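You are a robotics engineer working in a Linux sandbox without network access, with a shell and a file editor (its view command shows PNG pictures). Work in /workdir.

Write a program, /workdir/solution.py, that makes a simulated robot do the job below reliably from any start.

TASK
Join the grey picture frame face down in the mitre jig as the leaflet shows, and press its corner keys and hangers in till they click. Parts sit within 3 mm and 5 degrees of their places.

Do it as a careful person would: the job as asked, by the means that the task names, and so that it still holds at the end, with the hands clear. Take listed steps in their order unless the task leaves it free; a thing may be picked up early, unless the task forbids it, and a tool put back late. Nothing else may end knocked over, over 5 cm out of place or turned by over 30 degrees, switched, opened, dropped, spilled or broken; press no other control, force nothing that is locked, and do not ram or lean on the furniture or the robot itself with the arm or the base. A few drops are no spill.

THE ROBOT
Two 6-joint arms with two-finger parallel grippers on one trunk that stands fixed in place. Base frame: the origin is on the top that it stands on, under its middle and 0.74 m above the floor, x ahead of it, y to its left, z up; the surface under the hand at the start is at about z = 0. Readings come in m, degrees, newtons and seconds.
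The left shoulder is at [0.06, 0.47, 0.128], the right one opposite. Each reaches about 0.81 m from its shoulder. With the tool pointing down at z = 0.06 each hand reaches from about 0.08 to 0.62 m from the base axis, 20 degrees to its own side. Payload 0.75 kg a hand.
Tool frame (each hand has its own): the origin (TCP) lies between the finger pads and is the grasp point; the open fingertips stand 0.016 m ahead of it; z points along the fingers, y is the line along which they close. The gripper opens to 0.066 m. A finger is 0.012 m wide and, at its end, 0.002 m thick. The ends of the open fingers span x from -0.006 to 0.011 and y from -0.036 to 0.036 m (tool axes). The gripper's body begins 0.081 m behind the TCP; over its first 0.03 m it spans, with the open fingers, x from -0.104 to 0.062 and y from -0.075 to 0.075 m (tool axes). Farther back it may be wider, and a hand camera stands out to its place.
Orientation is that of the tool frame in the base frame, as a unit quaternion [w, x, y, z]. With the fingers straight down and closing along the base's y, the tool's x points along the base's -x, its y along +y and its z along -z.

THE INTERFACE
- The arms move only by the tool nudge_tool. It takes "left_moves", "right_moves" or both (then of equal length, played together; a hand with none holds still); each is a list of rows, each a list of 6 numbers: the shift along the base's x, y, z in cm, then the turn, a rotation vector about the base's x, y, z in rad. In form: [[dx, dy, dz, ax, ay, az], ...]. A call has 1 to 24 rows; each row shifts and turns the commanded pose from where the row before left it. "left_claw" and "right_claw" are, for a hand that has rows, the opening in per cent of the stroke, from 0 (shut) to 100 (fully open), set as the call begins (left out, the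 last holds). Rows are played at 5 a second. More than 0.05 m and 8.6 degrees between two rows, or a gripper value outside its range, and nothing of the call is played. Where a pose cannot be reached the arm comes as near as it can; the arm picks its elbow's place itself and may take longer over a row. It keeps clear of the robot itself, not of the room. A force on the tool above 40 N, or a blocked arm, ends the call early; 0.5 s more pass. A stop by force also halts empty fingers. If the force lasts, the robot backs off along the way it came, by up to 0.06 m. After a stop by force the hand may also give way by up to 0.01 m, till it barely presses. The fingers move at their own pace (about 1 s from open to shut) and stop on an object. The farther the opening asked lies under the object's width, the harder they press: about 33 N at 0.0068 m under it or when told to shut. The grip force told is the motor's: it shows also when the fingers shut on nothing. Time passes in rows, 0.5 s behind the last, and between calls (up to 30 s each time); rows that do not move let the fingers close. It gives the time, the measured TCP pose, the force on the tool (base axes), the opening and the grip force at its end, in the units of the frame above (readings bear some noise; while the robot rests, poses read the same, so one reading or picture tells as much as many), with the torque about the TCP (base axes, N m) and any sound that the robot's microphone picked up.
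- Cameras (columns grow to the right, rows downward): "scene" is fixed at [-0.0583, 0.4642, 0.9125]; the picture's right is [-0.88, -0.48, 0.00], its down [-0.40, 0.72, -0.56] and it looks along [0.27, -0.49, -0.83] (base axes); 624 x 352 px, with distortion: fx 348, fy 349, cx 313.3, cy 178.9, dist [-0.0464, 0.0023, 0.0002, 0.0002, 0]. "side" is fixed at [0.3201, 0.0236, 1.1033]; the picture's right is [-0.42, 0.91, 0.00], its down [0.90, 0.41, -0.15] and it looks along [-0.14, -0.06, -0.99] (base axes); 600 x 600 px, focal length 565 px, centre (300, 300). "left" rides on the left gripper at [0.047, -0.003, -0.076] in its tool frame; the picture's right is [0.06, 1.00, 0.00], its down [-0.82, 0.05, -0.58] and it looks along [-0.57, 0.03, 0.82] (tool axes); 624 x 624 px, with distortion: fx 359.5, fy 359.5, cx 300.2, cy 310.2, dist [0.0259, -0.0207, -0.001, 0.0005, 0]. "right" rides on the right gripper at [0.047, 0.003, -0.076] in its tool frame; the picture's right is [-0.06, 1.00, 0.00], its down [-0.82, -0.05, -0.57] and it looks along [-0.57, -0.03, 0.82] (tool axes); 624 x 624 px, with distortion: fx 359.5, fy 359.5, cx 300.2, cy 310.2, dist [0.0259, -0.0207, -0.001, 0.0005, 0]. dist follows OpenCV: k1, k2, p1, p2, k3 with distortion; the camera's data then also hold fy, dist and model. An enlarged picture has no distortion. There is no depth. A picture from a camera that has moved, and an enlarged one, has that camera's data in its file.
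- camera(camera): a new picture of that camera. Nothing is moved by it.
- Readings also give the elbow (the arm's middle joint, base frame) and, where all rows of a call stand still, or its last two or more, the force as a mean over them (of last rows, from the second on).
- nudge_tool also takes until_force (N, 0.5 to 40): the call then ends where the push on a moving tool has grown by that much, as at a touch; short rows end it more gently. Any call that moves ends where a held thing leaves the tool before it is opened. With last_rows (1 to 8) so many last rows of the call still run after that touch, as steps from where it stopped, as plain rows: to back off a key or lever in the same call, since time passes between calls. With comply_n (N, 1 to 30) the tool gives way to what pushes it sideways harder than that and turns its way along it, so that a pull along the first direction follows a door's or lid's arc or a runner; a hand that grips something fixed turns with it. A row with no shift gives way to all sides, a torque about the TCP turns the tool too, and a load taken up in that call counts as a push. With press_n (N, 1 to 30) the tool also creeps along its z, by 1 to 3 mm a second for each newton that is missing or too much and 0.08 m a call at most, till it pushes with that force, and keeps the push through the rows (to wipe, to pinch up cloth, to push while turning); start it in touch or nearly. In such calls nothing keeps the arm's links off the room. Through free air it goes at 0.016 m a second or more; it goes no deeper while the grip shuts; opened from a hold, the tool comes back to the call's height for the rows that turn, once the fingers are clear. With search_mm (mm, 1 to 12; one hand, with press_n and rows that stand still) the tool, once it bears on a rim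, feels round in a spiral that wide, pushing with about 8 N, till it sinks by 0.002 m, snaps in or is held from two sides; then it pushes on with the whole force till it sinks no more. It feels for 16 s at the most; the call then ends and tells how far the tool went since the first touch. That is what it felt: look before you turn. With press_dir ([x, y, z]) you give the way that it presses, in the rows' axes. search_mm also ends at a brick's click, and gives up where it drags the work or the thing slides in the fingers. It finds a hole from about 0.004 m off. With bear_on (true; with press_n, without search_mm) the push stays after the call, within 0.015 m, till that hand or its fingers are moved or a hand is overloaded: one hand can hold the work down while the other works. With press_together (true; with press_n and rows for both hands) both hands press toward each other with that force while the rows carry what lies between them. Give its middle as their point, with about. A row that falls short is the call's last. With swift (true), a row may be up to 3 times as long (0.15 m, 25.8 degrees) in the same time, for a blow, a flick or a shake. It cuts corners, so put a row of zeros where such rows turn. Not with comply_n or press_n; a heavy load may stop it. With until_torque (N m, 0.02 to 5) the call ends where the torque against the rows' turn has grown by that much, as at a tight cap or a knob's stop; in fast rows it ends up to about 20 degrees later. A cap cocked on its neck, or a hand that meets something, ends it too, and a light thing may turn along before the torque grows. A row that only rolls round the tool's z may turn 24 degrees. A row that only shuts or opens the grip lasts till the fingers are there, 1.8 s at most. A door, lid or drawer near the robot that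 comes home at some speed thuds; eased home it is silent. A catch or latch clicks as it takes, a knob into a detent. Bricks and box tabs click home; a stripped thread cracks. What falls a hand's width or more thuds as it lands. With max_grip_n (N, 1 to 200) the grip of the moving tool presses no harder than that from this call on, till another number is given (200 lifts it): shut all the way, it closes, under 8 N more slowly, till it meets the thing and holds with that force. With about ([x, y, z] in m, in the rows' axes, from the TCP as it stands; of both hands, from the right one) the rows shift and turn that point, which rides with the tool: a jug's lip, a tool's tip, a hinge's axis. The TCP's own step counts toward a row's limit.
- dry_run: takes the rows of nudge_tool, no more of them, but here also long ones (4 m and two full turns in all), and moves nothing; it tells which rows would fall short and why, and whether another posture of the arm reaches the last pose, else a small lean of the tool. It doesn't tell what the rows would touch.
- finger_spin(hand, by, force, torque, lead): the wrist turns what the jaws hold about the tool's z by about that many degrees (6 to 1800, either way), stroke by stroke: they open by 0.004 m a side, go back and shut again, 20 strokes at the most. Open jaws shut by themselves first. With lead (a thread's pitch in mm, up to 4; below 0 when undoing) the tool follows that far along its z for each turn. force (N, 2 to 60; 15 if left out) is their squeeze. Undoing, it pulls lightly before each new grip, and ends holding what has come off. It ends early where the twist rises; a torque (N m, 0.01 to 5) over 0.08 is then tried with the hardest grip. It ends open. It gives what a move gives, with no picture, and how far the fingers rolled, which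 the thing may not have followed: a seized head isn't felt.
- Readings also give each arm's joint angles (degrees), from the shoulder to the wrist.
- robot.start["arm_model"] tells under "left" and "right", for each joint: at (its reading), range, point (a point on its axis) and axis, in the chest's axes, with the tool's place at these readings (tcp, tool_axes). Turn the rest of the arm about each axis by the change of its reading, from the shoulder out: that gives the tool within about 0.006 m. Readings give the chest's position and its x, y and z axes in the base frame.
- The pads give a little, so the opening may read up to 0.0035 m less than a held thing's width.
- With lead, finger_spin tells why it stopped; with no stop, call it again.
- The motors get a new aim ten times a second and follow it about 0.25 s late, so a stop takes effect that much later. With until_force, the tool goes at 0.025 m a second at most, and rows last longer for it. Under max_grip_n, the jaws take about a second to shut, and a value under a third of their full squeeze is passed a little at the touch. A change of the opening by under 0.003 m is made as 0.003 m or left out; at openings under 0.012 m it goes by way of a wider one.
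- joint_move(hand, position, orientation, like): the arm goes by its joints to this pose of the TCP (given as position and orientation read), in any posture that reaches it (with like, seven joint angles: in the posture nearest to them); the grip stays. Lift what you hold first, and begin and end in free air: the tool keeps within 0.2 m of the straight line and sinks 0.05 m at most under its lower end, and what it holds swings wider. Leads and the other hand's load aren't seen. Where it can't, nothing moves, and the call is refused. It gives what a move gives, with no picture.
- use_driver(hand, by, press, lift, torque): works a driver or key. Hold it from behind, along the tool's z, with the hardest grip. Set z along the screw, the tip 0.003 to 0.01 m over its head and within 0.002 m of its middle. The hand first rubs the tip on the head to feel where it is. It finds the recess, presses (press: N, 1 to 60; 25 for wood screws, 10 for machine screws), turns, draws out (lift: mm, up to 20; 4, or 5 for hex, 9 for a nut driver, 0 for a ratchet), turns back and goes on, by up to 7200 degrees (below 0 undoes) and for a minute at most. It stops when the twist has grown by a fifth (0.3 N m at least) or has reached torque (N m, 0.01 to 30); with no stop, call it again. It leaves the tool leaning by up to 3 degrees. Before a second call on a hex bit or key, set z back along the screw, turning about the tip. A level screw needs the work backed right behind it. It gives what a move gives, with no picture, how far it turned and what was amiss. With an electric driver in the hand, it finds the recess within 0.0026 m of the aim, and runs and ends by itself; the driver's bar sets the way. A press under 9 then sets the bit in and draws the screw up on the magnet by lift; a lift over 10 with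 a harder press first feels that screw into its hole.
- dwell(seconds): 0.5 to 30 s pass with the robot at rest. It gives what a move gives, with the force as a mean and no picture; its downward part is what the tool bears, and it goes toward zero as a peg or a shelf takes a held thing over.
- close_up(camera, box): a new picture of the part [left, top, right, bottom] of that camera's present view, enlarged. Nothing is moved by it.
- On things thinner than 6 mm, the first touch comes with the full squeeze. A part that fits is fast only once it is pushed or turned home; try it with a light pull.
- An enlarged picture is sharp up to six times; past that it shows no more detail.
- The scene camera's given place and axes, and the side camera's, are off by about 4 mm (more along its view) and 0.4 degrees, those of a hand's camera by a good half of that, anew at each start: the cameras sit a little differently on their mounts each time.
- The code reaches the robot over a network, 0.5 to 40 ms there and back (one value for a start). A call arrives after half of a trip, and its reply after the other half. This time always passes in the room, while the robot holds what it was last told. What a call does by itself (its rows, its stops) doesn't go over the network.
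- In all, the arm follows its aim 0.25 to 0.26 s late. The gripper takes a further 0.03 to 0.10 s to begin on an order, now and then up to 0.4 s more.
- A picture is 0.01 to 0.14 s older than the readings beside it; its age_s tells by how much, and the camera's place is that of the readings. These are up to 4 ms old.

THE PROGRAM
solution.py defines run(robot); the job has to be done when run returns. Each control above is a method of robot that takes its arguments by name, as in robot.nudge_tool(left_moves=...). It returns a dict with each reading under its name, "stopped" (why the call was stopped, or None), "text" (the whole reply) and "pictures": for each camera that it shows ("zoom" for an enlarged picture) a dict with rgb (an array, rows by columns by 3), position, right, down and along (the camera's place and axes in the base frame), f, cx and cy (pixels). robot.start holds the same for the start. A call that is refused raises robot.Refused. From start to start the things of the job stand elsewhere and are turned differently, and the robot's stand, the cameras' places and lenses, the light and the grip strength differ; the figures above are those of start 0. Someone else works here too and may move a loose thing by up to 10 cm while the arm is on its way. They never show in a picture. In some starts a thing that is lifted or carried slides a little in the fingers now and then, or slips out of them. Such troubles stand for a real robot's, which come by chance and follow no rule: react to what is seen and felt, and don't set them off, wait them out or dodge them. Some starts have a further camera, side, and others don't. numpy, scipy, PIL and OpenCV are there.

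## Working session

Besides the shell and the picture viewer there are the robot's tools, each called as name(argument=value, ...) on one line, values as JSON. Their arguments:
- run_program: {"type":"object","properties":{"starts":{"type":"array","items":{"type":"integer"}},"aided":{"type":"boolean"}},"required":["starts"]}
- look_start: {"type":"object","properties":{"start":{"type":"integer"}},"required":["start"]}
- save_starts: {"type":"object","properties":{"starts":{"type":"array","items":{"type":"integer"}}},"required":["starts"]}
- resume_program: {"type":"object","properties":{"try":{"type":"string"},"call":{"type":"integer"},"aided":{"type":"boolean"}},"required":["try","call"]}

Start 0 reads:
time_s: 0.0
left_position: [0.3522, 0.0411, 0.2125]
left_orientation: [-0.004, 0.001, 1.0, 0.006]
left_contact_force: [1.4, -2.3, 1.6]
left_ft_torque: [0.06, 0.06, 0.03]
left_opening: 0.0659
left_finger_force: 0.1
left_joint angles: [55.7, 38.9, 0.0, 34.1, 0.0, 107.8, 55.6]
left_elbow: [0.192, 0.2761, 0.3241]
right_position: [0.4534, -0.3868, 0.2143]
right_orientation: [-0.006, -0.001, 1.0, 0.0]
right_contact_force: [0.0, 0.1, 0.5]
right_ft_torque: [0.04, -0.08, -0.03]
right_opening: 0.0659
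right_finger_force: 0.0
right_joint angles: [11.9, 8.8, 0.0, 81.4, 0.2, 90.5, 11.7]
right_elbow: [0.163, -0.4481, 0.4149]
chest position: [0.0, 0.0, 0.1281]
chest axes: [[1.0, 0.0, 0.0], [0.0, 1.0, 0.0], [0.0, 0.0, 1.0]]
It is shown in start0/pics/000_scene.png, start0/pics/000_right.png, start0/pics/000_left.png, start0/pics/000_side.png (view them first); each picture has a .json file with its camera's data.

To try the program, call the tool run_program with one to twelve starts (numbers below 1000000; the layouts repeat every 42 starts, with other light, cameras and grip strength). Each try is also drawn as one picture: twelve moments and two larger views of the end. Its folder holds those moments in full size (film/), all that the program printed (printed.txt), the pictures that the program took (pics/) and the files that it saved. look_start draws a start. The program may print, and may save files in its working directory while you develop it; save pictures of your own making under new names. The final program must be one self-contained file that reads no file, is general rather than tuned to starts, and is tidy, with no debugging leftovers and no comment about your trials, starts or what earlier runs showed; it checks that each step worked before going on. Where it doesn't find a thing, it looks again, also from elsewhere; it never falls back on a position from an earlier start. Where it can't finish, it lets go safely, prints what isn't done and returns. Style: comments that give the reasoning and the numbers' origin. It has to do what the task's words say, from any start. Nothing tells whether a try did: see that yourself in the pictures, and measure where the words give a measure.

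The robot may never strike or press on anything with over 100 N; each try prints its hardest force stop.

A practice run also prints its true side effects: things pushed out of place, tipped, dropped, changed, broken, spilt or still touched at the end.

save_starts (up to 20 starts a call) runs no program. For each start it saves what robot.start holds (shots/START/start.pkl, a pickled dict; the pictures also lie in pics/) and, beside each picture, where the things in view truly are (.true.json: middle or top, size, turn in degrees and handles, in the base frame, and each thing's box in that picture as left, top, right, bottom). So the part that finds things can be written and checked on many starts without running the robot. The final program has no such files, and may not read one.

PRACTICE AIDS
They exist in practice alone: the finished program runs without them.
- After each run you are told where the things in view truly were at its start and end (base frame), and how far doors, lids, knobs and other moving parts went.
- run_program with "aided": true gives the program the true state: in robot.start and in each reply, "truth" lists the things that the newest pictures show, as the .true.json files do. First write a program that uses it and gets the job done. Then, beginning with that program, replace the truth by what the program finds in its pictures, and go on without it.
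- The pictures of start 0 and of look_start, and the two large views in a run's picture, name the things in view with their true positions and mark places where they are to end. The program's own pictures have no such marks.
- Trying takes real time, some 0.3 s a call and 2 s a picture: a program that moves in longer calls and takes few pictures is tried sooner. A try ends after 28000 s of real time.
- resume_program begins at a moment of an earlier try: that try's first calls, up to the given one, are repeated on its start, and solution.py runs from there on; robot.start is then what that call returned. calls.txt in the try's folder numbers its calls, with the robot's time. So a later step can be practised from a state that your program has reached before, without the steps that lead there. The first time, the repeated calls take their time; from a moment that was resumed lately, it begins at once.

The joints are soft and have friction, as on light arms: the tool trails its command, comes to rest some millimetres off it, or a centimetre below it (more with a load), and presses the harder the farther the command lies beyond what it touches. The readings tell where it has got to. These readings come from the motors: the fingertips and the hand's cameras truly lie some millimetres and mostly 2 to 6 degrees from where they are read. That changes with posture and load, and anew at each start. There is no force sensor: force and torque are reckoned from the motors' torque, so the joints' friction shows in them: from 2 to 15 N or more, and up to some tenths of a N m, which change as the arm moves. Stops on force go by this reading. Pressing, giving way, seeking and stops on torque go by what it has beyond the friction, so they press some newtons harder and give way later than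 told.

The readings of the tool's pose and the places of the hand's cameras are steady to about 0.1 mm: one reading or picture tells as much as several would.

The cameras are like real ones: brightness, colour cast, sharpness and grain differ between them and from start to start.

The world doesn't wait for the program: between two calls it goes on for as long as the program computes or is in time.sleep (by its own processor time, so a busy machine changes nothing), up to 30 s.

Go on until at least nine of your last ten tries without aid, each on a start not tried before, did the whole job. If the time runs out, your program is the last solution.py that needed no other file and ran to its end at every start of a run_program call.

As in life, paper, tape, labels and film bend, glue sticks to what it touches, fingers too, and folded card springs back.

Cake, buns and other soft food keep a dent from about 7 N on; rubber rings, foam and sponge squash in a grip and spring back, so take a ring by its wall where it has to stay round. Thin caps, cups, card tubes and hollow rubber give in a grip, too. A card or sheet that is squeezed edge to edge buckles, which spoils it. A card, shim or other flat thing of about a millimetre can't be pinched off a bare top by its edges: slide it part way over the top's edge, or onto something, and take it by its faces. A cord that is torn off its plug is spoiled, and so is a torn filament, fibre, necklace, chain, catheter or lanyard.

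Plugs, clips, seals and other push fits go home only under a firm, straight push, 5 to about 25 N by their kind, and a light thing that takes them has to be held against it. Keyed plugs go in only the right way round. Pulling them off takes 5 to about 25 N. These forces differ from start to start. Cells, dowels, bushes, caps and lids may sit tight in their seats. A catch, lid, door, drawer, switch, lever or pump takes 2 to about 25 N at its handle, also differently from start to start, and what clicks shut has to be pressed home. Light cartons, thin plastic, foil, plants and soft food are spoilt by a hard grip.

```bash
cd /workdir; ls -laR . | head -50; cat start0/pics/*.json
```

```text
.:
total 16
drwxr-xr-x  4 agent agent 4096 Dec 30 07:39 .
drwxr-xr-x 22 root  root  4096 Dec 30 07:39 ..
drwxr-xr-x  2 agent agent 4096 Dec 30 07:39 pics
drwxr-xr-x  3 agent agent 4096 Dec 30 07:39 start0

./pics:
total 8
drwxr-xr-x 2 agent agent 4096 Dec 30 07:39 .
drwxr-xr-x 4 agent agent 4096 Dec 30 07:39 ..

./start0:
total 12
drwxr-xr-x 3 agent agent 4096 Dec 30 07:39 .
drwxr-xr-x 4 agent agent 4096 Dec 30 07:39 ..
drwxr-xr-x 2 agent agent 4096 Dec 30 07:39 pics

./start0/pics:
total 1852
drwxr-xr-x 2 agent agent   4096 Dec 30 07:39 .
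drwxr-xr-x 3 agent agent   4096 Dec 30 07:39 ..
-rw-r--r-- 1 agent agent    272 Jan  1  1970 000_left.json
-rw-r--r-- 1 agent agent 446614 Jan  1  1970 000_left.png
-rw-r--r-- 1 agent agent    277 Jan  1  1970 000_right.json
-rw-r--r-- 1 agent agent 508119 Jan  1  1970 000_right.png
-rw-r--r-- 1 agent agent    278 Jan  1  1970 000_scene.json
-rw-r--r-- 1 agent agent 302300 Jan  1  1970 000_scene.png
-rw-r--r-- 1 agent agent    198 Jan  1  1970 000_side.json
-rw-r--r-- 1 agent agent 605011 Jan  1  1970 000_side.png
{"position": [0.3059, 0.0379, 0.2879], "right": [-0.0592, 0.9982, 0.0117], "down": [0.82, 0.042, 0.5708], "along": [0.5693, 0.0434, -0.821], "f": 359.5, "cx": 300.2, "cy": 310.2, "fy": 359.5, "dist": [0.0259, -0.0207, -0.001, 0.0005, 0], "model": "radial", "age_s": 0.133}{"position": [0.4082, -0.383, 0.2925], "right": [0.0563, 0.9984, -0.0005], "down": [0.8238, -0.0462, 0.5651], "along": [0.5642, -0.0322, -0.825], "f": 359.5, "cx": 300.2, "cy": 310.2, "fy": 359.5, "dist": [0.0259, -0.0207, -0.001, 0.0005, 0], "model": "radial", "age_s": 0.113}{"position": [-0.0583, 0.4642, 0.9125], "right": [-0.8761, -0.4821, 0.0], "down": [-0.3986, 0.7244, -0.5624], "along": [0.2711, -0.4927, -0.8269], "f": 348.0, "cx": 313.3, "cy": 178.9, "fy": 349.0, "dist": [-0.0464, 0.0023, 0.0002, 0.0002, 0], "model": "radial", "age_s": 0.112}{"position": [0.3201, 0.0236, 1.1033], "right": [-0.4173, 0.9088, 0.0], "down": [0.8986, 0.4126, -0.1493], "along": [-0.1356, -0.0623, -0.9888], "f": 564.6, "cx": 300.0, "cy": 300.0, "age_s": 0.137}
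```

View /workdir/start0/pics/000_scene.png

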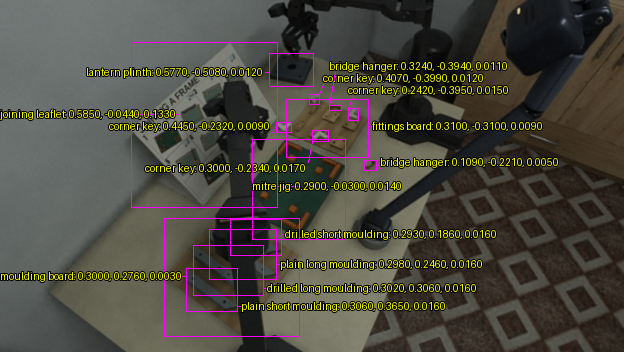

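View /workdir/start0/pics/000_side.png

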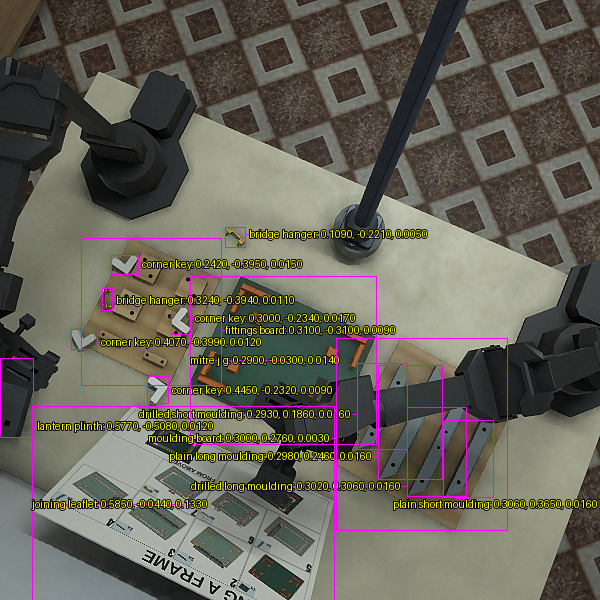

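View /workdir/start0/pics/000_left.png

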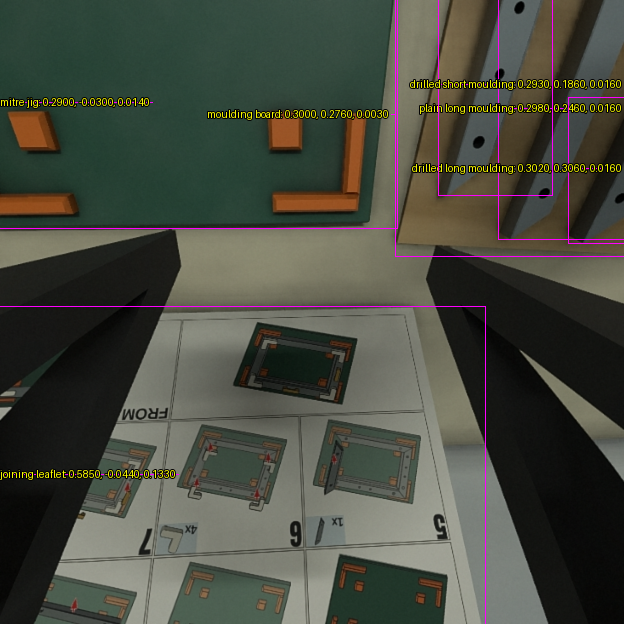

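View /workdir/start0/pics/000_right.png

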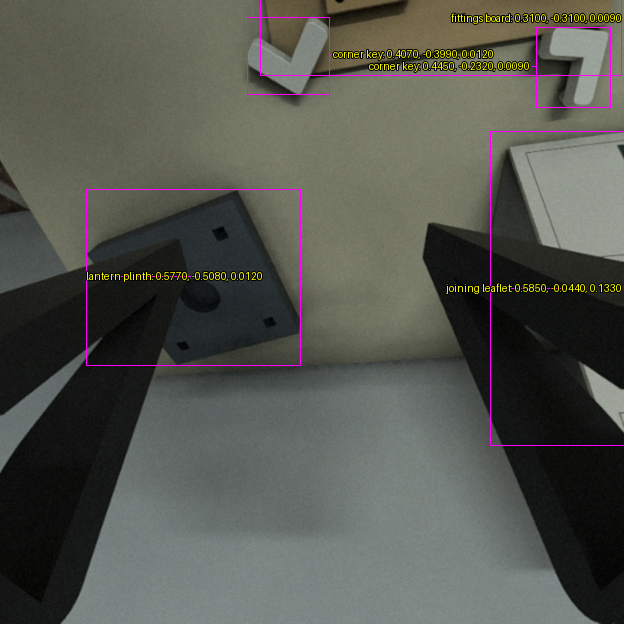

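save_starts(starts=[0,1,2,3,4,5,6,7,8,9,10,11,12,13,14,15,16,17,18,19])

```text
shots/0: start.pkl, pics/000_scene.true.json, pics/000_right.true.json, pics/000_left.true.json, pics/000_side.true.json
shots/1: start.pkl, pics/000_scene.true.json, pics/000_right.true.json, pics/000_left.true.json, pics/000_side.true.json
shots/2: start.pkl, pics/000_scene.true.json, pics/000_right.true.json, pics/000_left.true.json, pics/000_side.true.json
shots/3: start.pkl, pics/000_scene.true.json, pics/000_right.true.json, pics/000_left.true.json, pics/000_side.true.json
shots/4: start.pkl, pics/000_scene.true.json, pics/000_right.true.json, pics/000_left.true.json, pics/000_side.true.json
shots/5: start.pkl, pics/000_scene.true.json, pics/000_right.true.json, pics/000_left.true.json, pics/000_side.true.json
shots/6: start.pkl, pics/000_scene.true.json, pics/000_right.true.json, pics/000_left.true.json, pics/000_side.true.json
shots/7: start.pkl, pics/000_scene.true.json, pics/000_right.true.json, pics/000_left.true.json, pics/000_side.true.json
shots/8: start.pkl, pics/000_scene.true.json, pics/000_right.true.json, pics/000_left.true.json, pics/000_side.true.json
shots/9: start.pkl, pics/000_scene.true.json, pics/000_right.true.json, pics/000_left.true.json, pics/000_side.true.json
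shots/10: start.pkl, pics/000_scene.true.json, pics/000_right.true.json, pics/000_left.true.json, pics/000_side.true.json
shots/11: start.pkl, pics/000_scene.true.json, pics/000_right.true.json, pics/000_left.true.json, pics/000_side.true.json
shots/12: start.pkl, pics/000_scene.true.json, pics/000_right.true.json, pics/000_left.true.json, pics/000_side.true.json
shots/13: start.pkl, pics/000_scene.true.json, pics/000_right.true.json, pics/000_left.true.json, pics/000_side.true.json
shots/14: start.pkl, pics/000_scene.true.json, pics/000_right.true.json, pics/000_left.true.json, pics/000_side.true.json
shots/15: start.pkl, pics/000_scene.true.json, pics/000_right.true.json, pics/000_left.true.json, pics/000_side.true.json
shots/16: start.pkl, pics/000_scene.true.json, pics/000_right.true.json, pics/000_left.true.json, pics/000_side.true.json
shots/17: start.pkl, pics/000_scene.true.json, pics/000_right.true.json, pics/000_left.true.json, pics/000_side.true.json
shots/18: start.pkl, pics/000_scene.true.json, pics/000_right.true.json, pics/000_left.true.json, pics/000_side.true.json
shots/19: start.pkl, pics/000_scene.true.json, pics/000_right.true.json, pics/000_left.true.json, pics/000_side.true.json
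```

look_start(start=1)

```text
time_s: 0.0
left_position: [0.3658, 0.2043, 0.2142]
left_orientation: [-0.004, 0.0, 1.0, 0.004]
left_contact_force: [0.0, 0.2, -0.5]
left_ft_torque: [0.0, -0.02, -0.02]
left_opening: 0.066
left_finger_force: 0.0
left_joint angles: [41.0, 9.3, 0.0, 80.7, 0.0, 90.6, 41.0]
left_elbow: [0.1408, 0.3991, 0.4141]
right_position: [0.3259, -0.1384, 0.214]
right_orientation: [-0.003, -0.001, 1.0, -0.004]
right_contact_force: [0.9, 0.1, -0.3]
right_ft_torque: [0.02, -0.03, -0.01]
right_opening: 0.066
right_finger_force: 0.0
right_joint angles: [51.3, 13.4, 0.0, 75.1, 0.0, 92.2, 51.2]
right_elbow: [0.14, -0.3701, 0.4061]
chest position: [0.0, 0.0001, 0.128]
chest axes: [[1.0, 0.0, 0.0], [0.0, 1.0, 0.0], [0.0, 0.0, 1.0]]
pictures: runs/002_start1/pics/000_scene.png, runs/002_start1/pics/000_right.png, runs/002_start1/pics/000_left.png, runs/002_start1/pics/000_side.png
```

```bash
cd /workdir; nproc; free -g; python3 -c "import numpy, scipy, cv2, PIL; print(numpy.__version__, scipy.__version__, cv2.__version__, PIL.__version__)"; pip list 2>/dev/null | head -50; ls -R shots | head -40
```

```text
2
               total        used        free      shared  buff/cache   available
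Mem:               3           0           3           0           0           3
Swap:              0           0           0
2.3.5 1.16.1 4.12.0 12.3.0
shots:
0
1
10
11
12
13
14
15
16
17
18
19
2
3
4
5
6
7
8
9

shots/0:
pics
start.pkl

shots/0/pics:
000_left.json
000_left.png
000_left.true.json
000_right.json
000_right.png
000_right.true.json
000_scene.json
000_scene.png
000_scene.true.json
000_side.json
000_side.png
000_side.true.json
```

```bash
cd /workdir; cat shots/0/pics/000_side.true.json; echo; python3 -c "
import pickle
s=pickle.load(open('shots/0/start.pkl','rb'))
for k,v in s.items():
    if k=='pictures':
        for c,p in v.items(): print(c,{a:(b if a!='rgb' else b.shape) for a,b in p.items()})
    else: print(k,':',v)
"
```

```text
{"time_s": 0.0, "things": [{"name": "plain long moulding", "centre": [0.298, 0.246, 0.016], "size": [0.24, 0.028, 0.02], "yaw": -4.0, "tilt": 0, "foot_top_z": [0.006, 0.026], "box": [378, 365, 442, 479]}, {"name": "plain short moulding", "centre": [0.306, 0.365, 0.016], "size": [0.18, 0.028, 0.02], "yaw": -4.0, "tilt": 0, "foot_top_z": [0.006, 0.026], "box": [443, 420, 493, 497]}, {"name": "drilled long moulding", "centre": [0.302, 0.306, 0.016], "size": [0.24, 0.028, 0.02], "yaw": -4.0, "tilt": 0, "foot_top_z": [0.006, 0.026], "box": [407, 407, 466, 496]}, {"name": "drilled short moulding", "centre": [0.293, 0.186, 0.016], "size": [0.18, 0.028, 0.02], "yaw": -4.0, "tilt": 0, "foot_top_z": [0.006, 0.026], "box": [357, 363, 407, 449]}, {"name": "corner key", "centre": [0.242, -0.395, 0.015], "size": [0.039, 0.039, 0.018], "yaw": 167.0, "tilt": 19, "foot_top_z": [-0.002, 0.033], "box": [111, 255, 138, 274]}, {"name": "corner key", "centre": [0.445, -0.232, 0.009], "size": [0.039, 0.039, 0.018], "yaw": -101.0, "tilt": 19, "foot_top_z":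 [-0.008, 0.027], "box": [147, 376, 168, 403]}, {"name": "corner key", "centre": [0.3, -0.234, 0.017], "size": [0.039, 0.039, 0.018], "yaw": 79.0, "tilt": 0, "foot_top_z": [0.008, 0.026], "box": [171, 307, 191, 334]}, {"name": "corner key", "centre": [0.407, -0.399, 0.012], "size": [0.039, 0.039, 0.018], "yaw": 143.0, "tilt": 18, "foot_top_z": [-0.003, 0.028], "box": [71, 329, 97, 349]}, {"name": "bridge hanger", "centre": [0.109, -0.221, 0.005], "size": [0.042, 0.01, 0.017], "yaw": -110.0, "tilt": 90, "foot_top_z": [0.0, 0.01], "box": [225, 227, 245, 247]}, {"name": "bridge hanger", "centre": [0.324, -0.394, 0.011], "size": [0.042, 0.01, 0.017], "yaw": 27.0, "tilt": 90, "foot_top_z": [0.006, 0.016], "box": [102, 288, 112, 310]}, {"name": "mitre jig", "centre": [0.29, -0.03, 0.014], "size": [0.29, 0.23, 0.027], "yaw": -90.0, "tilt": 0, "foot_top_z": [0.0, 0.027], "box": [190, 276, 376, 444]}, {"name": "lantern plinth", "centre": [0.577, -0.508, 0.012], "size": [0.14, 0.14, 0.024], "yaw": -77.0, "tilt": 0, "foot_top_z": [0.0, 0.024], "box": [0, 358, 33, 437]}, {"name": "fittings board", "centre": [0.31, -0.31, 0.009], "size": [0.2, 0.23, 0.017], "yaw": -90.0, "tilt": 0, "foot_top_z": [0.0, 0.017], "box": [81, 238, 221, 385]}, {"name": "joining leaflet", "centre": [0.585, -0.044, 0.133], "size": [0.42, 0.193, 0.265], "yaw": -90.0, "tilt": 0, "foot_top_z": [0.0, 0.265], "box": [32, 406, 334, 600]}, {"name": "moulding board", "centre": [0.3, 0.276, 0.003], "size": [0.25, 0.27, 0.006], "yaw": -94.0, "tilt": 0, "foot_top_z": [0.0, 0.006], "box": [336, 338, 507, 530]}]}
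stopped : None
text : time_s: 0.0
left_position: [0.3522, 0.0411, 0.2125]
left_orientation: [-0.004, 0.001, 1.0, 0.006]
left_contact_force: [1.4, -2.3, 1.6]
left_ft_torque: [0.06, 0.06, 0.03]
left_opening: 0.0659
left_finger_force: 0.1
left_joint angles: [55.7, 38.9, 0.0, 34.1, 0.0, 107.8, 55.6]
left_elbow: [0.192, 0.2761, 0.3241]
right_position: [0.4534, -0.3868, 0.2143]
right_orientation: [-0.006, -0.001, 1.0, 0.0]
right_contact_force: [0.0, 0.1, 0.5]
right_ft_torque: [0.04, -0.08, -0.03]
right_opening: 0.0659
right_finger_force: 0.0
right_joint angles: [11.9, 8.8, 0.0, 81.4, 0.2, 90.5, 11.7]
right_elbow: [0.163, -0.4481, 0.4149]
chest position: [0.0, 0.0, 0.1281]
chest axes: [[1.0, 0.0, 0.0], [0.0, 1.0, 0.0], [0.0, 0.0, 1.0]]
time_s : 0.0
left_position : [0.3522, 0.0411, 0.2125]
left_orientation : [-0.004, 0.001, 1.0, 0.006]
left_contact_force : [1.4, -2.3, 1.6]
left_ft_torque : [0.06, 0.06, 0.03]
left_opening : 0.0659
left_finger_force : 0.1
left_joint angles : [55.7, 38.9, 0.0, 34.1, 0.0, 107.8, 55.6]
left_elbow : [0.192, 0.2761, 0.3241]
right_position : [0.4534, -0.3868, 0.2143]
right_orientation : [-0.006, -0.001, 1.0, 0.0]
right_contact_force : [0.0, 0.1, 0.5]
right_ft_torque : [0.04, -0.08, -0.03]
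right_opening : 0.0659
right_finger_force : 0.0
right_joint angles : [11.9, 8.8, 0.0, 81.4, 0.2, 90.5, 11.7]
right_elbow : [0.163, -0.4481, 0.4149]
chest position : [0.0, 0.0, 0.1281]
chest axes : [[1.0, 0.0, 0.0], [0.0, 1.0, 0.0], [0.0, 0.0, 1.0]]
scene {'position': array([-0.0583,  0.4642,  0.9125]), 'right': array([-0.8761, -0.4821,  0.    ]), 'down': array([-0.3986,  0.7244, -0.5624]), 'along': array([ 0.2711, -0.4927, -0.8269]), 'f': 348.0, 'cx': 313.3, 'cy': 178.9, 'fy': 349.0, 'dist': array([-0.0464,  0.0023,  0.0002,  0.0002,  0.    ]), 'model': 'radial', 'age_s': 0.112, 'rgb': (352, 624, 3)}
right {'position': array([ 0.4082, -0.383 ,  0.2925]), 'right': array([ 5.630e-02,  9.984e-01, -5.000e-04]), 'down': array([ 0.8238, -0.0462,  0.5651]), 'along': array([ 0.5642, -0.0322, -0.825 ]), 'f': 359.5, 'cx': 300.2, 'cy': 310.2, 'fy': 359.5, 'dist': array([ 0.0259, -0.0207, -0.001 ,  0.0005,  0.    ]), 'model': 'radial', 'age_s': 0.113, 'rgb': (624, 624, 3)}
left {'position': array([0.3059, 0.0379, 0.2879]), 'right': array([-0.0592,  0.9982,  0.0117]), 'down': array([0.82  , 0.042 , 0.5708]), 'along': array([ 0.5693,  0.0434, -0.821 ]), 'f': 359.5, 'cx': 300.2, 'cy': 310.2, 'fy': 359.5, 'dist': array([ 0.0259, -0.0207, -0.001 ,  0.0005,  0.    ]), 'model': 'radial', 'age_s': 0.133, 'rgb': (624, 624, 3)}
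side {'position': array([0.3201, 0.0236, 1.1033]), 'right': array([-0.4173,  0.9088,  0.    ]), 'down': array([ 0.8986,  0.4126, -0.1493]), 'along': array([-0.1356, -0.0623, -0.9888]), 'f': 564.6, 'cx': 300.0, 'cy': 300.0, 'age_s': 0.137, 'rgb': (600, 600, 3)}
arm_model : {'left': {'at': [55.74, 38.89, 0.0, 34.07, -0.01, 107.83, 55.62], 'range': [[-175.0, 175.0], [-104.0, 70.0], [0.0, 0.0], [2.0, 178.0], [-175.0, 175.0], [-105.0, 126.0], [-175.0, 175.0]], 'point': [[0.06, 0.47, -0.048], [0.06, 0.47, 0.0], [0.06, 0.47, 0.0], [0.1921, 0.276, 0.1962], [0.2998, 0.118, 0.2548], [0.3536, 0.0389, 0.2841], [0.3528, 0.0401, 0.1793]], 'axis': [[0.0, 0.0, -1.0], [0.8265, 0.5629, 0.0], [0.0, 0.0, 0.0], [0.8265, 0.5629, 0.0], [-0.5382, 0.7902, -0.293], [0.8265, 0.563, 0.0002], [0.0076, -0.0115, 0.9999]], 'slides': [False, False, False, False, False, False, False], 'tcp': [0.3521, 0.0412, 0.0843], 'tool_axes': [[-1.0, 0.0012, 0.0068], [0.0013, 0.9999, 0.0115], [-0.0068, 0.0115, -0.9999]]}, 'right': {'at': [11.87, 8.81, 0.0, 81.43, 0.16, 90.51, 11.7], 'range': [[-175.0, 175.0], [-104.0, 70.0], [0.0, 0.0], [2.0, 178.0], [-175.0, 175.0], [-105.0, 126.0], [-175.0, 175.0]], 'point': [[0.06, -0.47, -0.048], [0.06, -0.47, 0.0], [0.06, -0.47, 0.0], [0.1625, -0.4484, 0.2874], [0.3583, -0.4073, 0.2865], [0.4561, -0.3867, 0.2861], [0.4547, -0.3867, 0.1814]], 'axis': [[0.0, 0.0, 1.0], [-0.2057, 0.9786, 0.0], [0.0, 0.0, 0.0], [-0.2057, 0.9786, 0.0], [0.9786, 0.2057, -0.0042], [-0.2057, 0.9786, 0.0029], [-0.0134, 0.0001, -0.9999]], 'slides': [False, False, False, False, False, False, False], 'tcp': [0.4535, -0.3867, 0.0864], 'tool_axes': [[-0.9999, -0.0022, 0.0126], [-0.0022, 1.0, 0.0001], [-0.0126, 0.0001, -0.9999]]}}
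```

save_starts(starts=[20,21,22,23,24,25,26,27,28,29,30,31,32,33,34,35,36,37,38,39])

```text
shots/20: start.pkl, pics/000_scene.true.json, pics/000_right.true.json, pics/000_left.true.json, pics/000_side.true.json
shots/21: start.pkl, pics/000_scene.true.json, pics/000_right.true.json, pics/000_left.true.json, pics/000_side.true.json
shots/22: start.pkl, pics/000_scene.true.json, pics/000_right.true.json, pics/000_left.true.json, pics/000_side.true.json
shots/23: start.pkl, pics/000_scene.true.json, pics/000_right.true.json, pics/000_left.true.json, pics/000_side.true.json
shots/24: start.pkl, pics/000_scene.true.json, pics/000_right.true.json, pics/000_left.true.json, pics/000_side.true.json
shots/25: start.pkl, pics/000_scene.true.json, pics/000_right.true.json, pics/000_left.true.json, pics/000_side.true.json
shots/26: start.pkl, pics/000_scene.true.json, pics/000_right.true.json, pics/000_left.true.json, pics/000_side.true.json
shots/27: start.pkl, pics/000_scene.true.json, pics/000_right.true.json, pics/000_left.true.json, pics/000_side.true.json
shots/28: start.pkl, pics/000_scene.true.json, pics/000_right.true.json, pics/000_left.true.json, pics/000_side.true.json
shots/29: start.pkl, pics/000_scene.true.json, pics/000_right.true.json, pics/000_left.true.json, pics/000_side.true.json
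shots/30: start.pkl, pics/000_scene.true.json, pics/000_right.true.json, pics/000_left.true.json, pics/000_side.true.json
shots/31: start.pkl, pics/000_scene.true.json, pics/000_right.true.json, pics/000_left.true.json, pics/000_side.true.json
shots/32: start.pkl, pics/000_scene.true.json, pics/000_right.true.json, pics/000_left.true.json, pics/000_side.true.json
shots/33: start.pkl, pics/000_scene.true.json, pics/000_right.true.json, pics/000_left.true.json, pics/000_side.true.json
shots/34: start.pkl, pics/000_scene.true.json, pics/000_right.true.json, pics/000_left.true.json, pics/000_side.true.json
shots/35: start.pkl, pics/000_scene.true.json, pics/000_right.true.json, pics/000_left.true.json, pics/000_side.true.json
shots/36: start.pkl, pics/000_scene.true.json, pics/000_right.true.json, pics/000_left.true.json, pics/000_side.true.json
shots/37: start.pkl, pics/000_scene.true.json, pics/000_right.true.json, pics/000_left.true.json, pics/000_side.true.json
shots/38: start.pkl, pics/000_scene.true.json, pics/000_right.true.json, pics/000_left.true.json, pics/000_side.true.json
shots/39: start.pkl, pics/000_scene.true.json, pics/000_right.true.json, pics/000_left.true.json, pics/000_side.true.json
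```

View /workdir/runs/002_start1/pics/000_side.png

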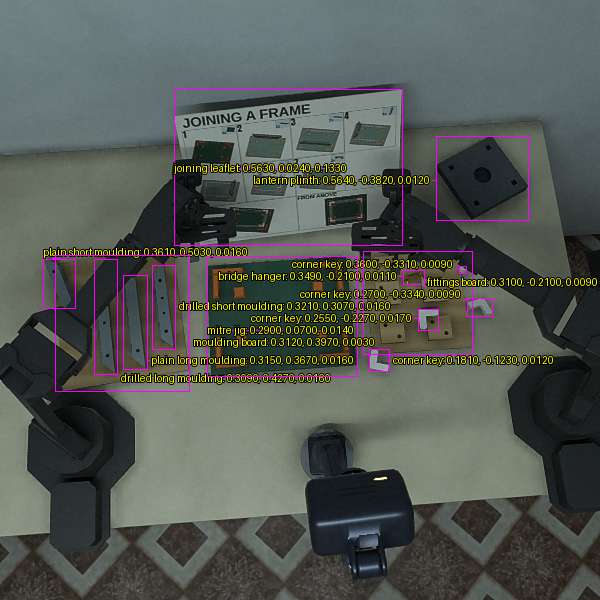

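save_starts(starts=[40,41,42,43,44,45,46,47,48,49,50,51,52,53,54,55,56,57,58,59])

```text
shots/40: start.pkl, pics/000_scene.true.json, pics/000_right.true.json, pics/000_left.true.json, pics/000_side.true.json
shots/41: start.pkl, pics/000_scene.true.json, pics/000_right.true.json, pics/000_left.true.json, pics/000_side.true.json
shots/42: start.pkl, pics/000_scene.true.json, pics/000_right.true.json, pics/000_left.true.json, pics/000_side.true.json
shots/43: start.pkl, pics/000_scene.true.json, pics/000_right.true.json, pics/000_left.true.json, pics/000_side.true.json
shots/44: start.pkl, pics/000_scene.true.json, pics/000_right.true.json, pics/000_left.true.json, pics/000_side.true.json
shots/45: start.pkl, pics/000_scene.true.json, pics/000_right.true.json, pics/000_left.true.json, pics/000_side.true.json
shots/46: start.pkl, pics/000_scene.true.json, pics/000_right.true.json, pics/000_left.true.json, pics/000_side.true.json
shots/47: start.pkl, pics/000_scene.true.json, pics/000_right.true.json, pics/000_left.true.json, pics/000_side.true.json
shots/48: start.pkl, pics/000_scene.true.json, pics/000_right.true.json, pics/000_left.true.json, pics/000_side.true.json
shots/49: start.pkl, pics/000_scene.true.json, pics/000_right.true.json, pics/000_left.true.json, pics/000_side.true.json
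shots/50: start.pkl, pics/000_scene.true.json, pics/000_right.true.json, pics/000_left.true.json, pics/000_side.true.json
shots/51: start.pkl, pics/000_scene.true.json, pics/000_right.true.json, pics/000_left.true.json, pics/000_side.true.json
shots/52: start.pkl, pics/000_scene.true.json, pics/000_right.true.json, pics/000_left.true.json, pics/000_side.true.json
shots/53: start.pkl, pics/000_scene.true.json, pics/000_right.true.json, pics/000_left.true.json, pics/000_side.true.json
shots/54: start.pkl, pics/000_scene.true.json, pics/000_right.true.json, pics/000_left.true.json, pics/000_side.true.json
shots/55: start.pkl, pics/000_scene.true.json, pics/000_right.true.json, pics/000_left.true.json, pics/000_side.true.json
shots/56: start.pkl, pics/000_scene.true.json, pics/000_right.true.json, pics/000_left.true.json, pics/000_side.true.json
shots/57: start.pkl, pics/000_scene.true.json, pics/000_right.true.json, pics/000_left.true.json, pics/000_side.true.json
shots/58: start.pkl, pics/000_scene.true.json, pics/000_right.true.json, pics/000_left.true.json, pics/000_side.true.json
shots/59: start.pkl, pics/000_scene.true.json, pics/000_right.true.json, pics/000_left.true.json, pics/000_side.true.json
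```

```bash
cd /workdir; mkdir -p dev; cat > dev/tab.py <<'E'
import json,glob,pickle,sys,os
def truth(s):
    T=[]
    for f in sorted(glob.glob(f'/workdir/shots/{s}/pics/*.true.json')):
        for t in json.load(open(f))['things']:
            if not any(u['name']==t['name'] and u['centre']==t['centre'] for u in T): T.append(t)
    return sorted(T,key=lambda t:t['name'])
if __name__=='__main__':
  for s in map(int,sys.argv[1:]):
    st=pickle.load(open(f'/workdir/shots/{s}/start.pkl','rb'))
    print('==',s,list(st['pictures']),st['left_position'],st['right_position'], st['chest position'], st['arm_model']['left']['point'][1], 'scene',st['pictures']['scene']['position'])
    for t in truth(s): print('   %-24s'%t['name'],t['centre'],t['size'],t['yaw'],t['tilt'])
E
python3 dev/tab.py 1 2 3 4 5 6
```

```text
== 1 ['scene', 'right', 'left', 'side'] [0.3658, 0.2043, 0.2142] [0.3259, -0.1384, 0.214] [0.0, 0.0001, 0.128] [0.06, 0.47, 0.0] scene [-0.5935  0.7904  0.8998]
   bridge hanger            [0.349, -0.21, 0.011] [0.042, 0.01, 0.017] 103.0 90
   bridge hanger            [0.427, -0.314, 0.007] [0.042, 0.01, 0.017] 83.0 106
   corner key               [0.27, -0.334, 0.009] [0.039, 0.039, 0.018] 106.0 19
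   corner key               [0.181, -0.123, 0.012] [0.039, 0.039, 0.018] -108.0 28
   corner key               [0.255, -0.227, 0.017] [0.039, 0.039, 0.018] 180.0 5
   corner key               [0.36, -0.331, 0.009] [0.039, 0.039, 0.018] 140.0 19
   drilled long moulding    [0.309, 0.427, 0.016] [0.24, 0.028, 0.02] 6.0 0
   drilled short moulding   [0.321, 0.307, 0.016] [0.18, 0.028, 0.02] 6.0 0
   fittings board           [0.31, -0.21, 0.009] [0.2, 0.23, 0.017] -90.0 0
   joining leaflet          [0.563, 0.024, 0.133] [0.42, 0.193, 0.265] -87.0 0
   lantern plinth           [0.564, -0.382, 0.012] [0.14, 0.14, 0.024] -64.0 0
   mitre jig                [0.29, 0.07, 0.014] [0.29, 0.23, 0.027] -90.0 0
   moulding board           [0.312, 0.397, 0.003] [0.25, 0.27, 0.006] -84.0 0
   plain long moulding      [0.315, 0.367, 0.016] [0.24, 0.028, 0.02] 6.0 0
   plain short moulding     [0.361, 0.503, 0.016] [0.18, 0.028, 0.02] -159.0 0
== 2 ['scene', 'right', 'left', 'side'] [0.4176, 0.2954, 0.2149] [0.3399, -0.0996, 0.2139] [0.0, 0.0, 0.128] [0.06, 0.47, 0.0] scene [0.0953 0.6488 0.9535]
   bridge hanger            [0.423, -0.128, 0.009] [0.042, 0.01, 0.017] -16.0 81
   bridge hanger            [0.376, -0.197, 0.011] [0.042, 0.01, 0.017] 18.0 90
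   corner key               [0.221, -0.328, 0.009] [0.039, 0.039, 0.018] 179.0 19
   corner key               [0.235, -0.243, 0.017] [0.039, 0.039, 0.018] -86.0 0
   corner key               [0.308, -0.143, 0.017] [0.039, 0.039, 0.018] -86.0 0
   corner key               [0.387, -0.269, 0.018] [0.039, 0.039, 0.018] 130.0 0
   drilled long moulding    [0.32, 0.405, 0.016] [0.24, 0.028, 0.02] 0.0 0
   drilled short moulding   [0.371, 0.262, 0.016] [0.18, 0.028, 0.02] -4.0 0
   fittings board           [0.305, -0.201, 0.009] [0.2, 0.23, 0.017] -86.0 0
   joining leaflet          [0.581, 0.072, 0.133] [0.42, 0.193, 0.265] -89.0 0
   lantern plinth           [0.562, -0.404, 0.012] [0.14, 0.14, 0.024] -101.0 0
   mitre jig                [0.29, 0.07, 0.014] [0.29, 0.23, 0.027] -90.0 0
   moulding board           [0.32, 0.375, 0.003] [0.25, 0.27, 0.006] -90.0 0
   plain long moulding      [0.32, 0.345, 0.016] [0.24, 0.028, 0.02] 0.0 0
   plain short moulding     [0.33, 0.5, 0.016] [0.18, 0.028, 0.02] 151.0 6
== 3 ['scene', 'right', 'left', 'side'] [0.2902, 0.0003, 0.2128] [0.3806, -0.4028, 0.2893] [-0.0002, -0.0001, 0.1282] [0.06, 0.47, 0.0] scene [ 0.0103 -0.6999  0.7707]
   bridge hanger            [0.353, -0.425, 0.011] [0.042, 0.01, 0.017] -104.0 90
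   bridge hanger            [0.41, -0.36, 0.011] [0.042, 0.01, 0.017] -71.0 90
   corner key               [0.202, -0.342, 0.017] [0.039, 0.039, 0.018] 157.0 0
   corner key               [0.252, -0.448, 0.015] [0.039, 0.039, 0.018] -130.0 13
   corner key               [0.317, -0.293, 0.017] [0.039, 0.039, 0.018] 24.0 0
   corner key               [0.432, -0.291, 0.009] [0.039, 0.039, 0.018] -161.0 19
   drilled long moulding    [0.289, 0.27, 0.016] [0.24, 0.028, 0.02] 11.0 0
   drilled short moulding   [0.366, 0.14, 0.016] [0.18, 0.028, 0.02] 6.0 0
   fittings board           [0.304, -0.372, 0.009] [0.2, 0.23, 0.017] -84.0 0
   joining leaflet          [0.575, -0.08, 0.133] [0.42, 0.193, 0.265] -90.0 0
   lantern plinth           [0.54, -0.531, 0.012] [0.14, 0.14, 0.024] -62.0 0
   mitre jig                [0.29, -0.08, 0.014] [0.29, 0.23, 0.027] -90.0 0
   moulding board           [0.295, 0.24, 0.003] [0.25, 0.27, 0.006] -79.0 0
   plain long moulding      [0.411, 0.206, 0.016] [0.24, 0.028, 0.02] -172.0 0
   plain short moulding     [0.344, 0.361, 0.016] [0.18, 0.028, 0.02] 16.0 0
== 4 ['scene', 'right', 'left', 'side'] [0.2893, 0.019, 0.2131] [0.4122, -0.3748, 0.2614] [-0.0002, 0.0, 0.1282] [0.06, 0.47, 0.0] scene [-0.407   0.7746  1.0138]
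   bridge hanger            [0.357, -0.41, 0.009] [0.042, 0.01, 0.017] 151.0 67
   bridge hanger            [0.314, -0.398, 0.009] [0.042, 0.01, 0.017] -68.0 70
   corner key               [0.182, -0.267, 0.009] [0.039, 0.039, 0.018] 40.0 19
   corner key               [0.425, -0.341, 0.015] [0.039, 0.039, 0.018] 104.0 32
   corner key               [0.331, -0.245, 0.017] [0.039, 0.039, 0.018] -93.0 0
   corner key               [0.216, -0.394, 0.012] [0.039, 0.039, 0.018] 80.0 28
   drilled long moulding    [0.289, 0.287, 0.016] [0.24, 0.028, 0.02] 0.0 0
   drilled short moulding   [0.289, 0.167, 0.016] [0.18, 0.028, 0.02] 0.0 0
   fittings board           [0.321, -0.302, 0.009] [0.2, 0.23, 0.017] -93.0 0
   joining leaflet          [0.562, 0.052, 0.133] [0.42, 0.193, 0.265] -90.0 0
   lantern plinth           [0.588, -0.493, 0.012] [0.14, 0.14, 0.024] -70.0 0
   mitre jig                [0.29, -0.03, 0.014] [0.29, 0.23, 0.027] -90.0 0
   moulding board           [0.289, 0.257, 0.003] [0.25, 0.27, 0.006] -90.0 0
   plain long moulding      [0.289, 0.227, 0.016] [0.24, 0.028, 0.02] 0.0 0
   plain short moulding     [0.264, 0.414, 0.01] [0.18, 0.028, 0.02] 0.0 0
== 5 ['scene', 'right', 'left', 'side'] [0.3962, 0.4701, 0.2427] [0.3902, -0.4243, 0.2468] [-0.0, 0.0001, 0.128] [0.06, 0.47, 0.0] scene [-0.1597  0.3968  0.992 ]
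   bridge hanger            [0.405, -0.262, 0.011] [0.042, 0.01, 0.017] -57.0 90
   bridge hanger            [0.248, -0.351, 0.011] [0.042, 0.01, 0.017] -171.0 90
   corner key               [0.286, -0.465, 0.009] [0.039, 0.039, 0.018] -142.0 7
   corner key               [0.37, -0.476, 0.012] [0.039, 0.039, 0.018] -61.0 28
   corner key               [0.212, -0.413, 0.017] [0.039, 0.039, 0.018] 174.0 0
   corner key               [0.439, -0.382, 0.009] [0.039, 0.039, 0.018] -9.0 7
   drilled long moulding    [0.324, 0.27, 0.016] [0.24, 0.028, 0.02] 1.0 0
   drilled short moulding   [0.289, 0.133, 0.016] [0.18, 0.028, 0.02] -5.0 0
   fittings board           [0.31, -0.36, 0.009] [0.2, 0.23, 0.017] -90.0 0
   joining leaflet          [0.587, -0.098, 0.133] [0.42, 0.193, 0.265] -90.0 0
   lantern plinth           [0.57, -0.553, 0.012] [0.14, 0.14, 0.024] -112.0 0
   mitre jig                [0.29, -0.08, 0.014] [0.29, 0.23, 0.027] -90.0 0
   moulding board           [0.325, 0.24, 0.003] [0.25, 0.27, 0.006] -89.0 0
   plain long moulding      [0.251, 0.19, 0.016] [0.24, 0.028, 0.02] 178.0 0
   plain short moulding     [0.322, 0.33, 0.016] [0.18, 0.028, 0.02] 1.0 0
== 6 ['scene', 'right', 'left', 'side'] [0.342, 0.0917, 0.2131] [0.2953, -0.196, 0.2665] [0.0001, 0.0, 0.1279] [0.06, 0.47, 0.0] scene [-0.3591  0.9881  1.4303]
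   bridge hanger            [0.323, -0.204, 0.009] [0.042, 0.01, 0.017] -25.0 67
   bridge hanger            [0.254, -0.41, 0.009] [0.042, 0.01, 0.017] -47.0 81
   corner key               [0.45, -0.237, 0.009] [0.039, 0.039, 0.018] 46.0 19
   corner key               [0.403, -0.42, 0.012] [0.039, 0.039, 0.018] -46.0 28
   corner key               [0.238, -0.303, 0.016] [0.039, 0.039, 0.018] -82.0 22
   corner key               [0.393, -0.31, 0.015] [0.039, 0.039, 0.018] -115.0 19
   drilled long moulding    [0.312, 0.322, 0.016] [0.24, 0.028, 0.02] -7.0 0
   drilled short moulding   [0.297, 0.203, 0.016] [0.18, 0.028, 0.02] -7.0 0
   fittings board           [0.31, -0.31, 0.009] [0.2, 0.23, 0.017] -90.0 0
   joining leaflet          [0.575, -0.03, 0.133] [0.42, 0.193, 0.265] -90.0 0
   mitre jig                [0.29, -0.03, 0.014] [0.29, 0.23, 0.027] -90.0 0
   moulding board           [0.309, 0.292, 0.003] [0.25, 0.27, 0.006] -97.0 0
   plain long moulding      [0.305, 0.263, 0.016] [0.24, 0.028, 0.02] -7.0 0
   plain short moulding     [0.324, 0.408, 0.016] [0.18, 0.028, 0.02] -3.0 0
```

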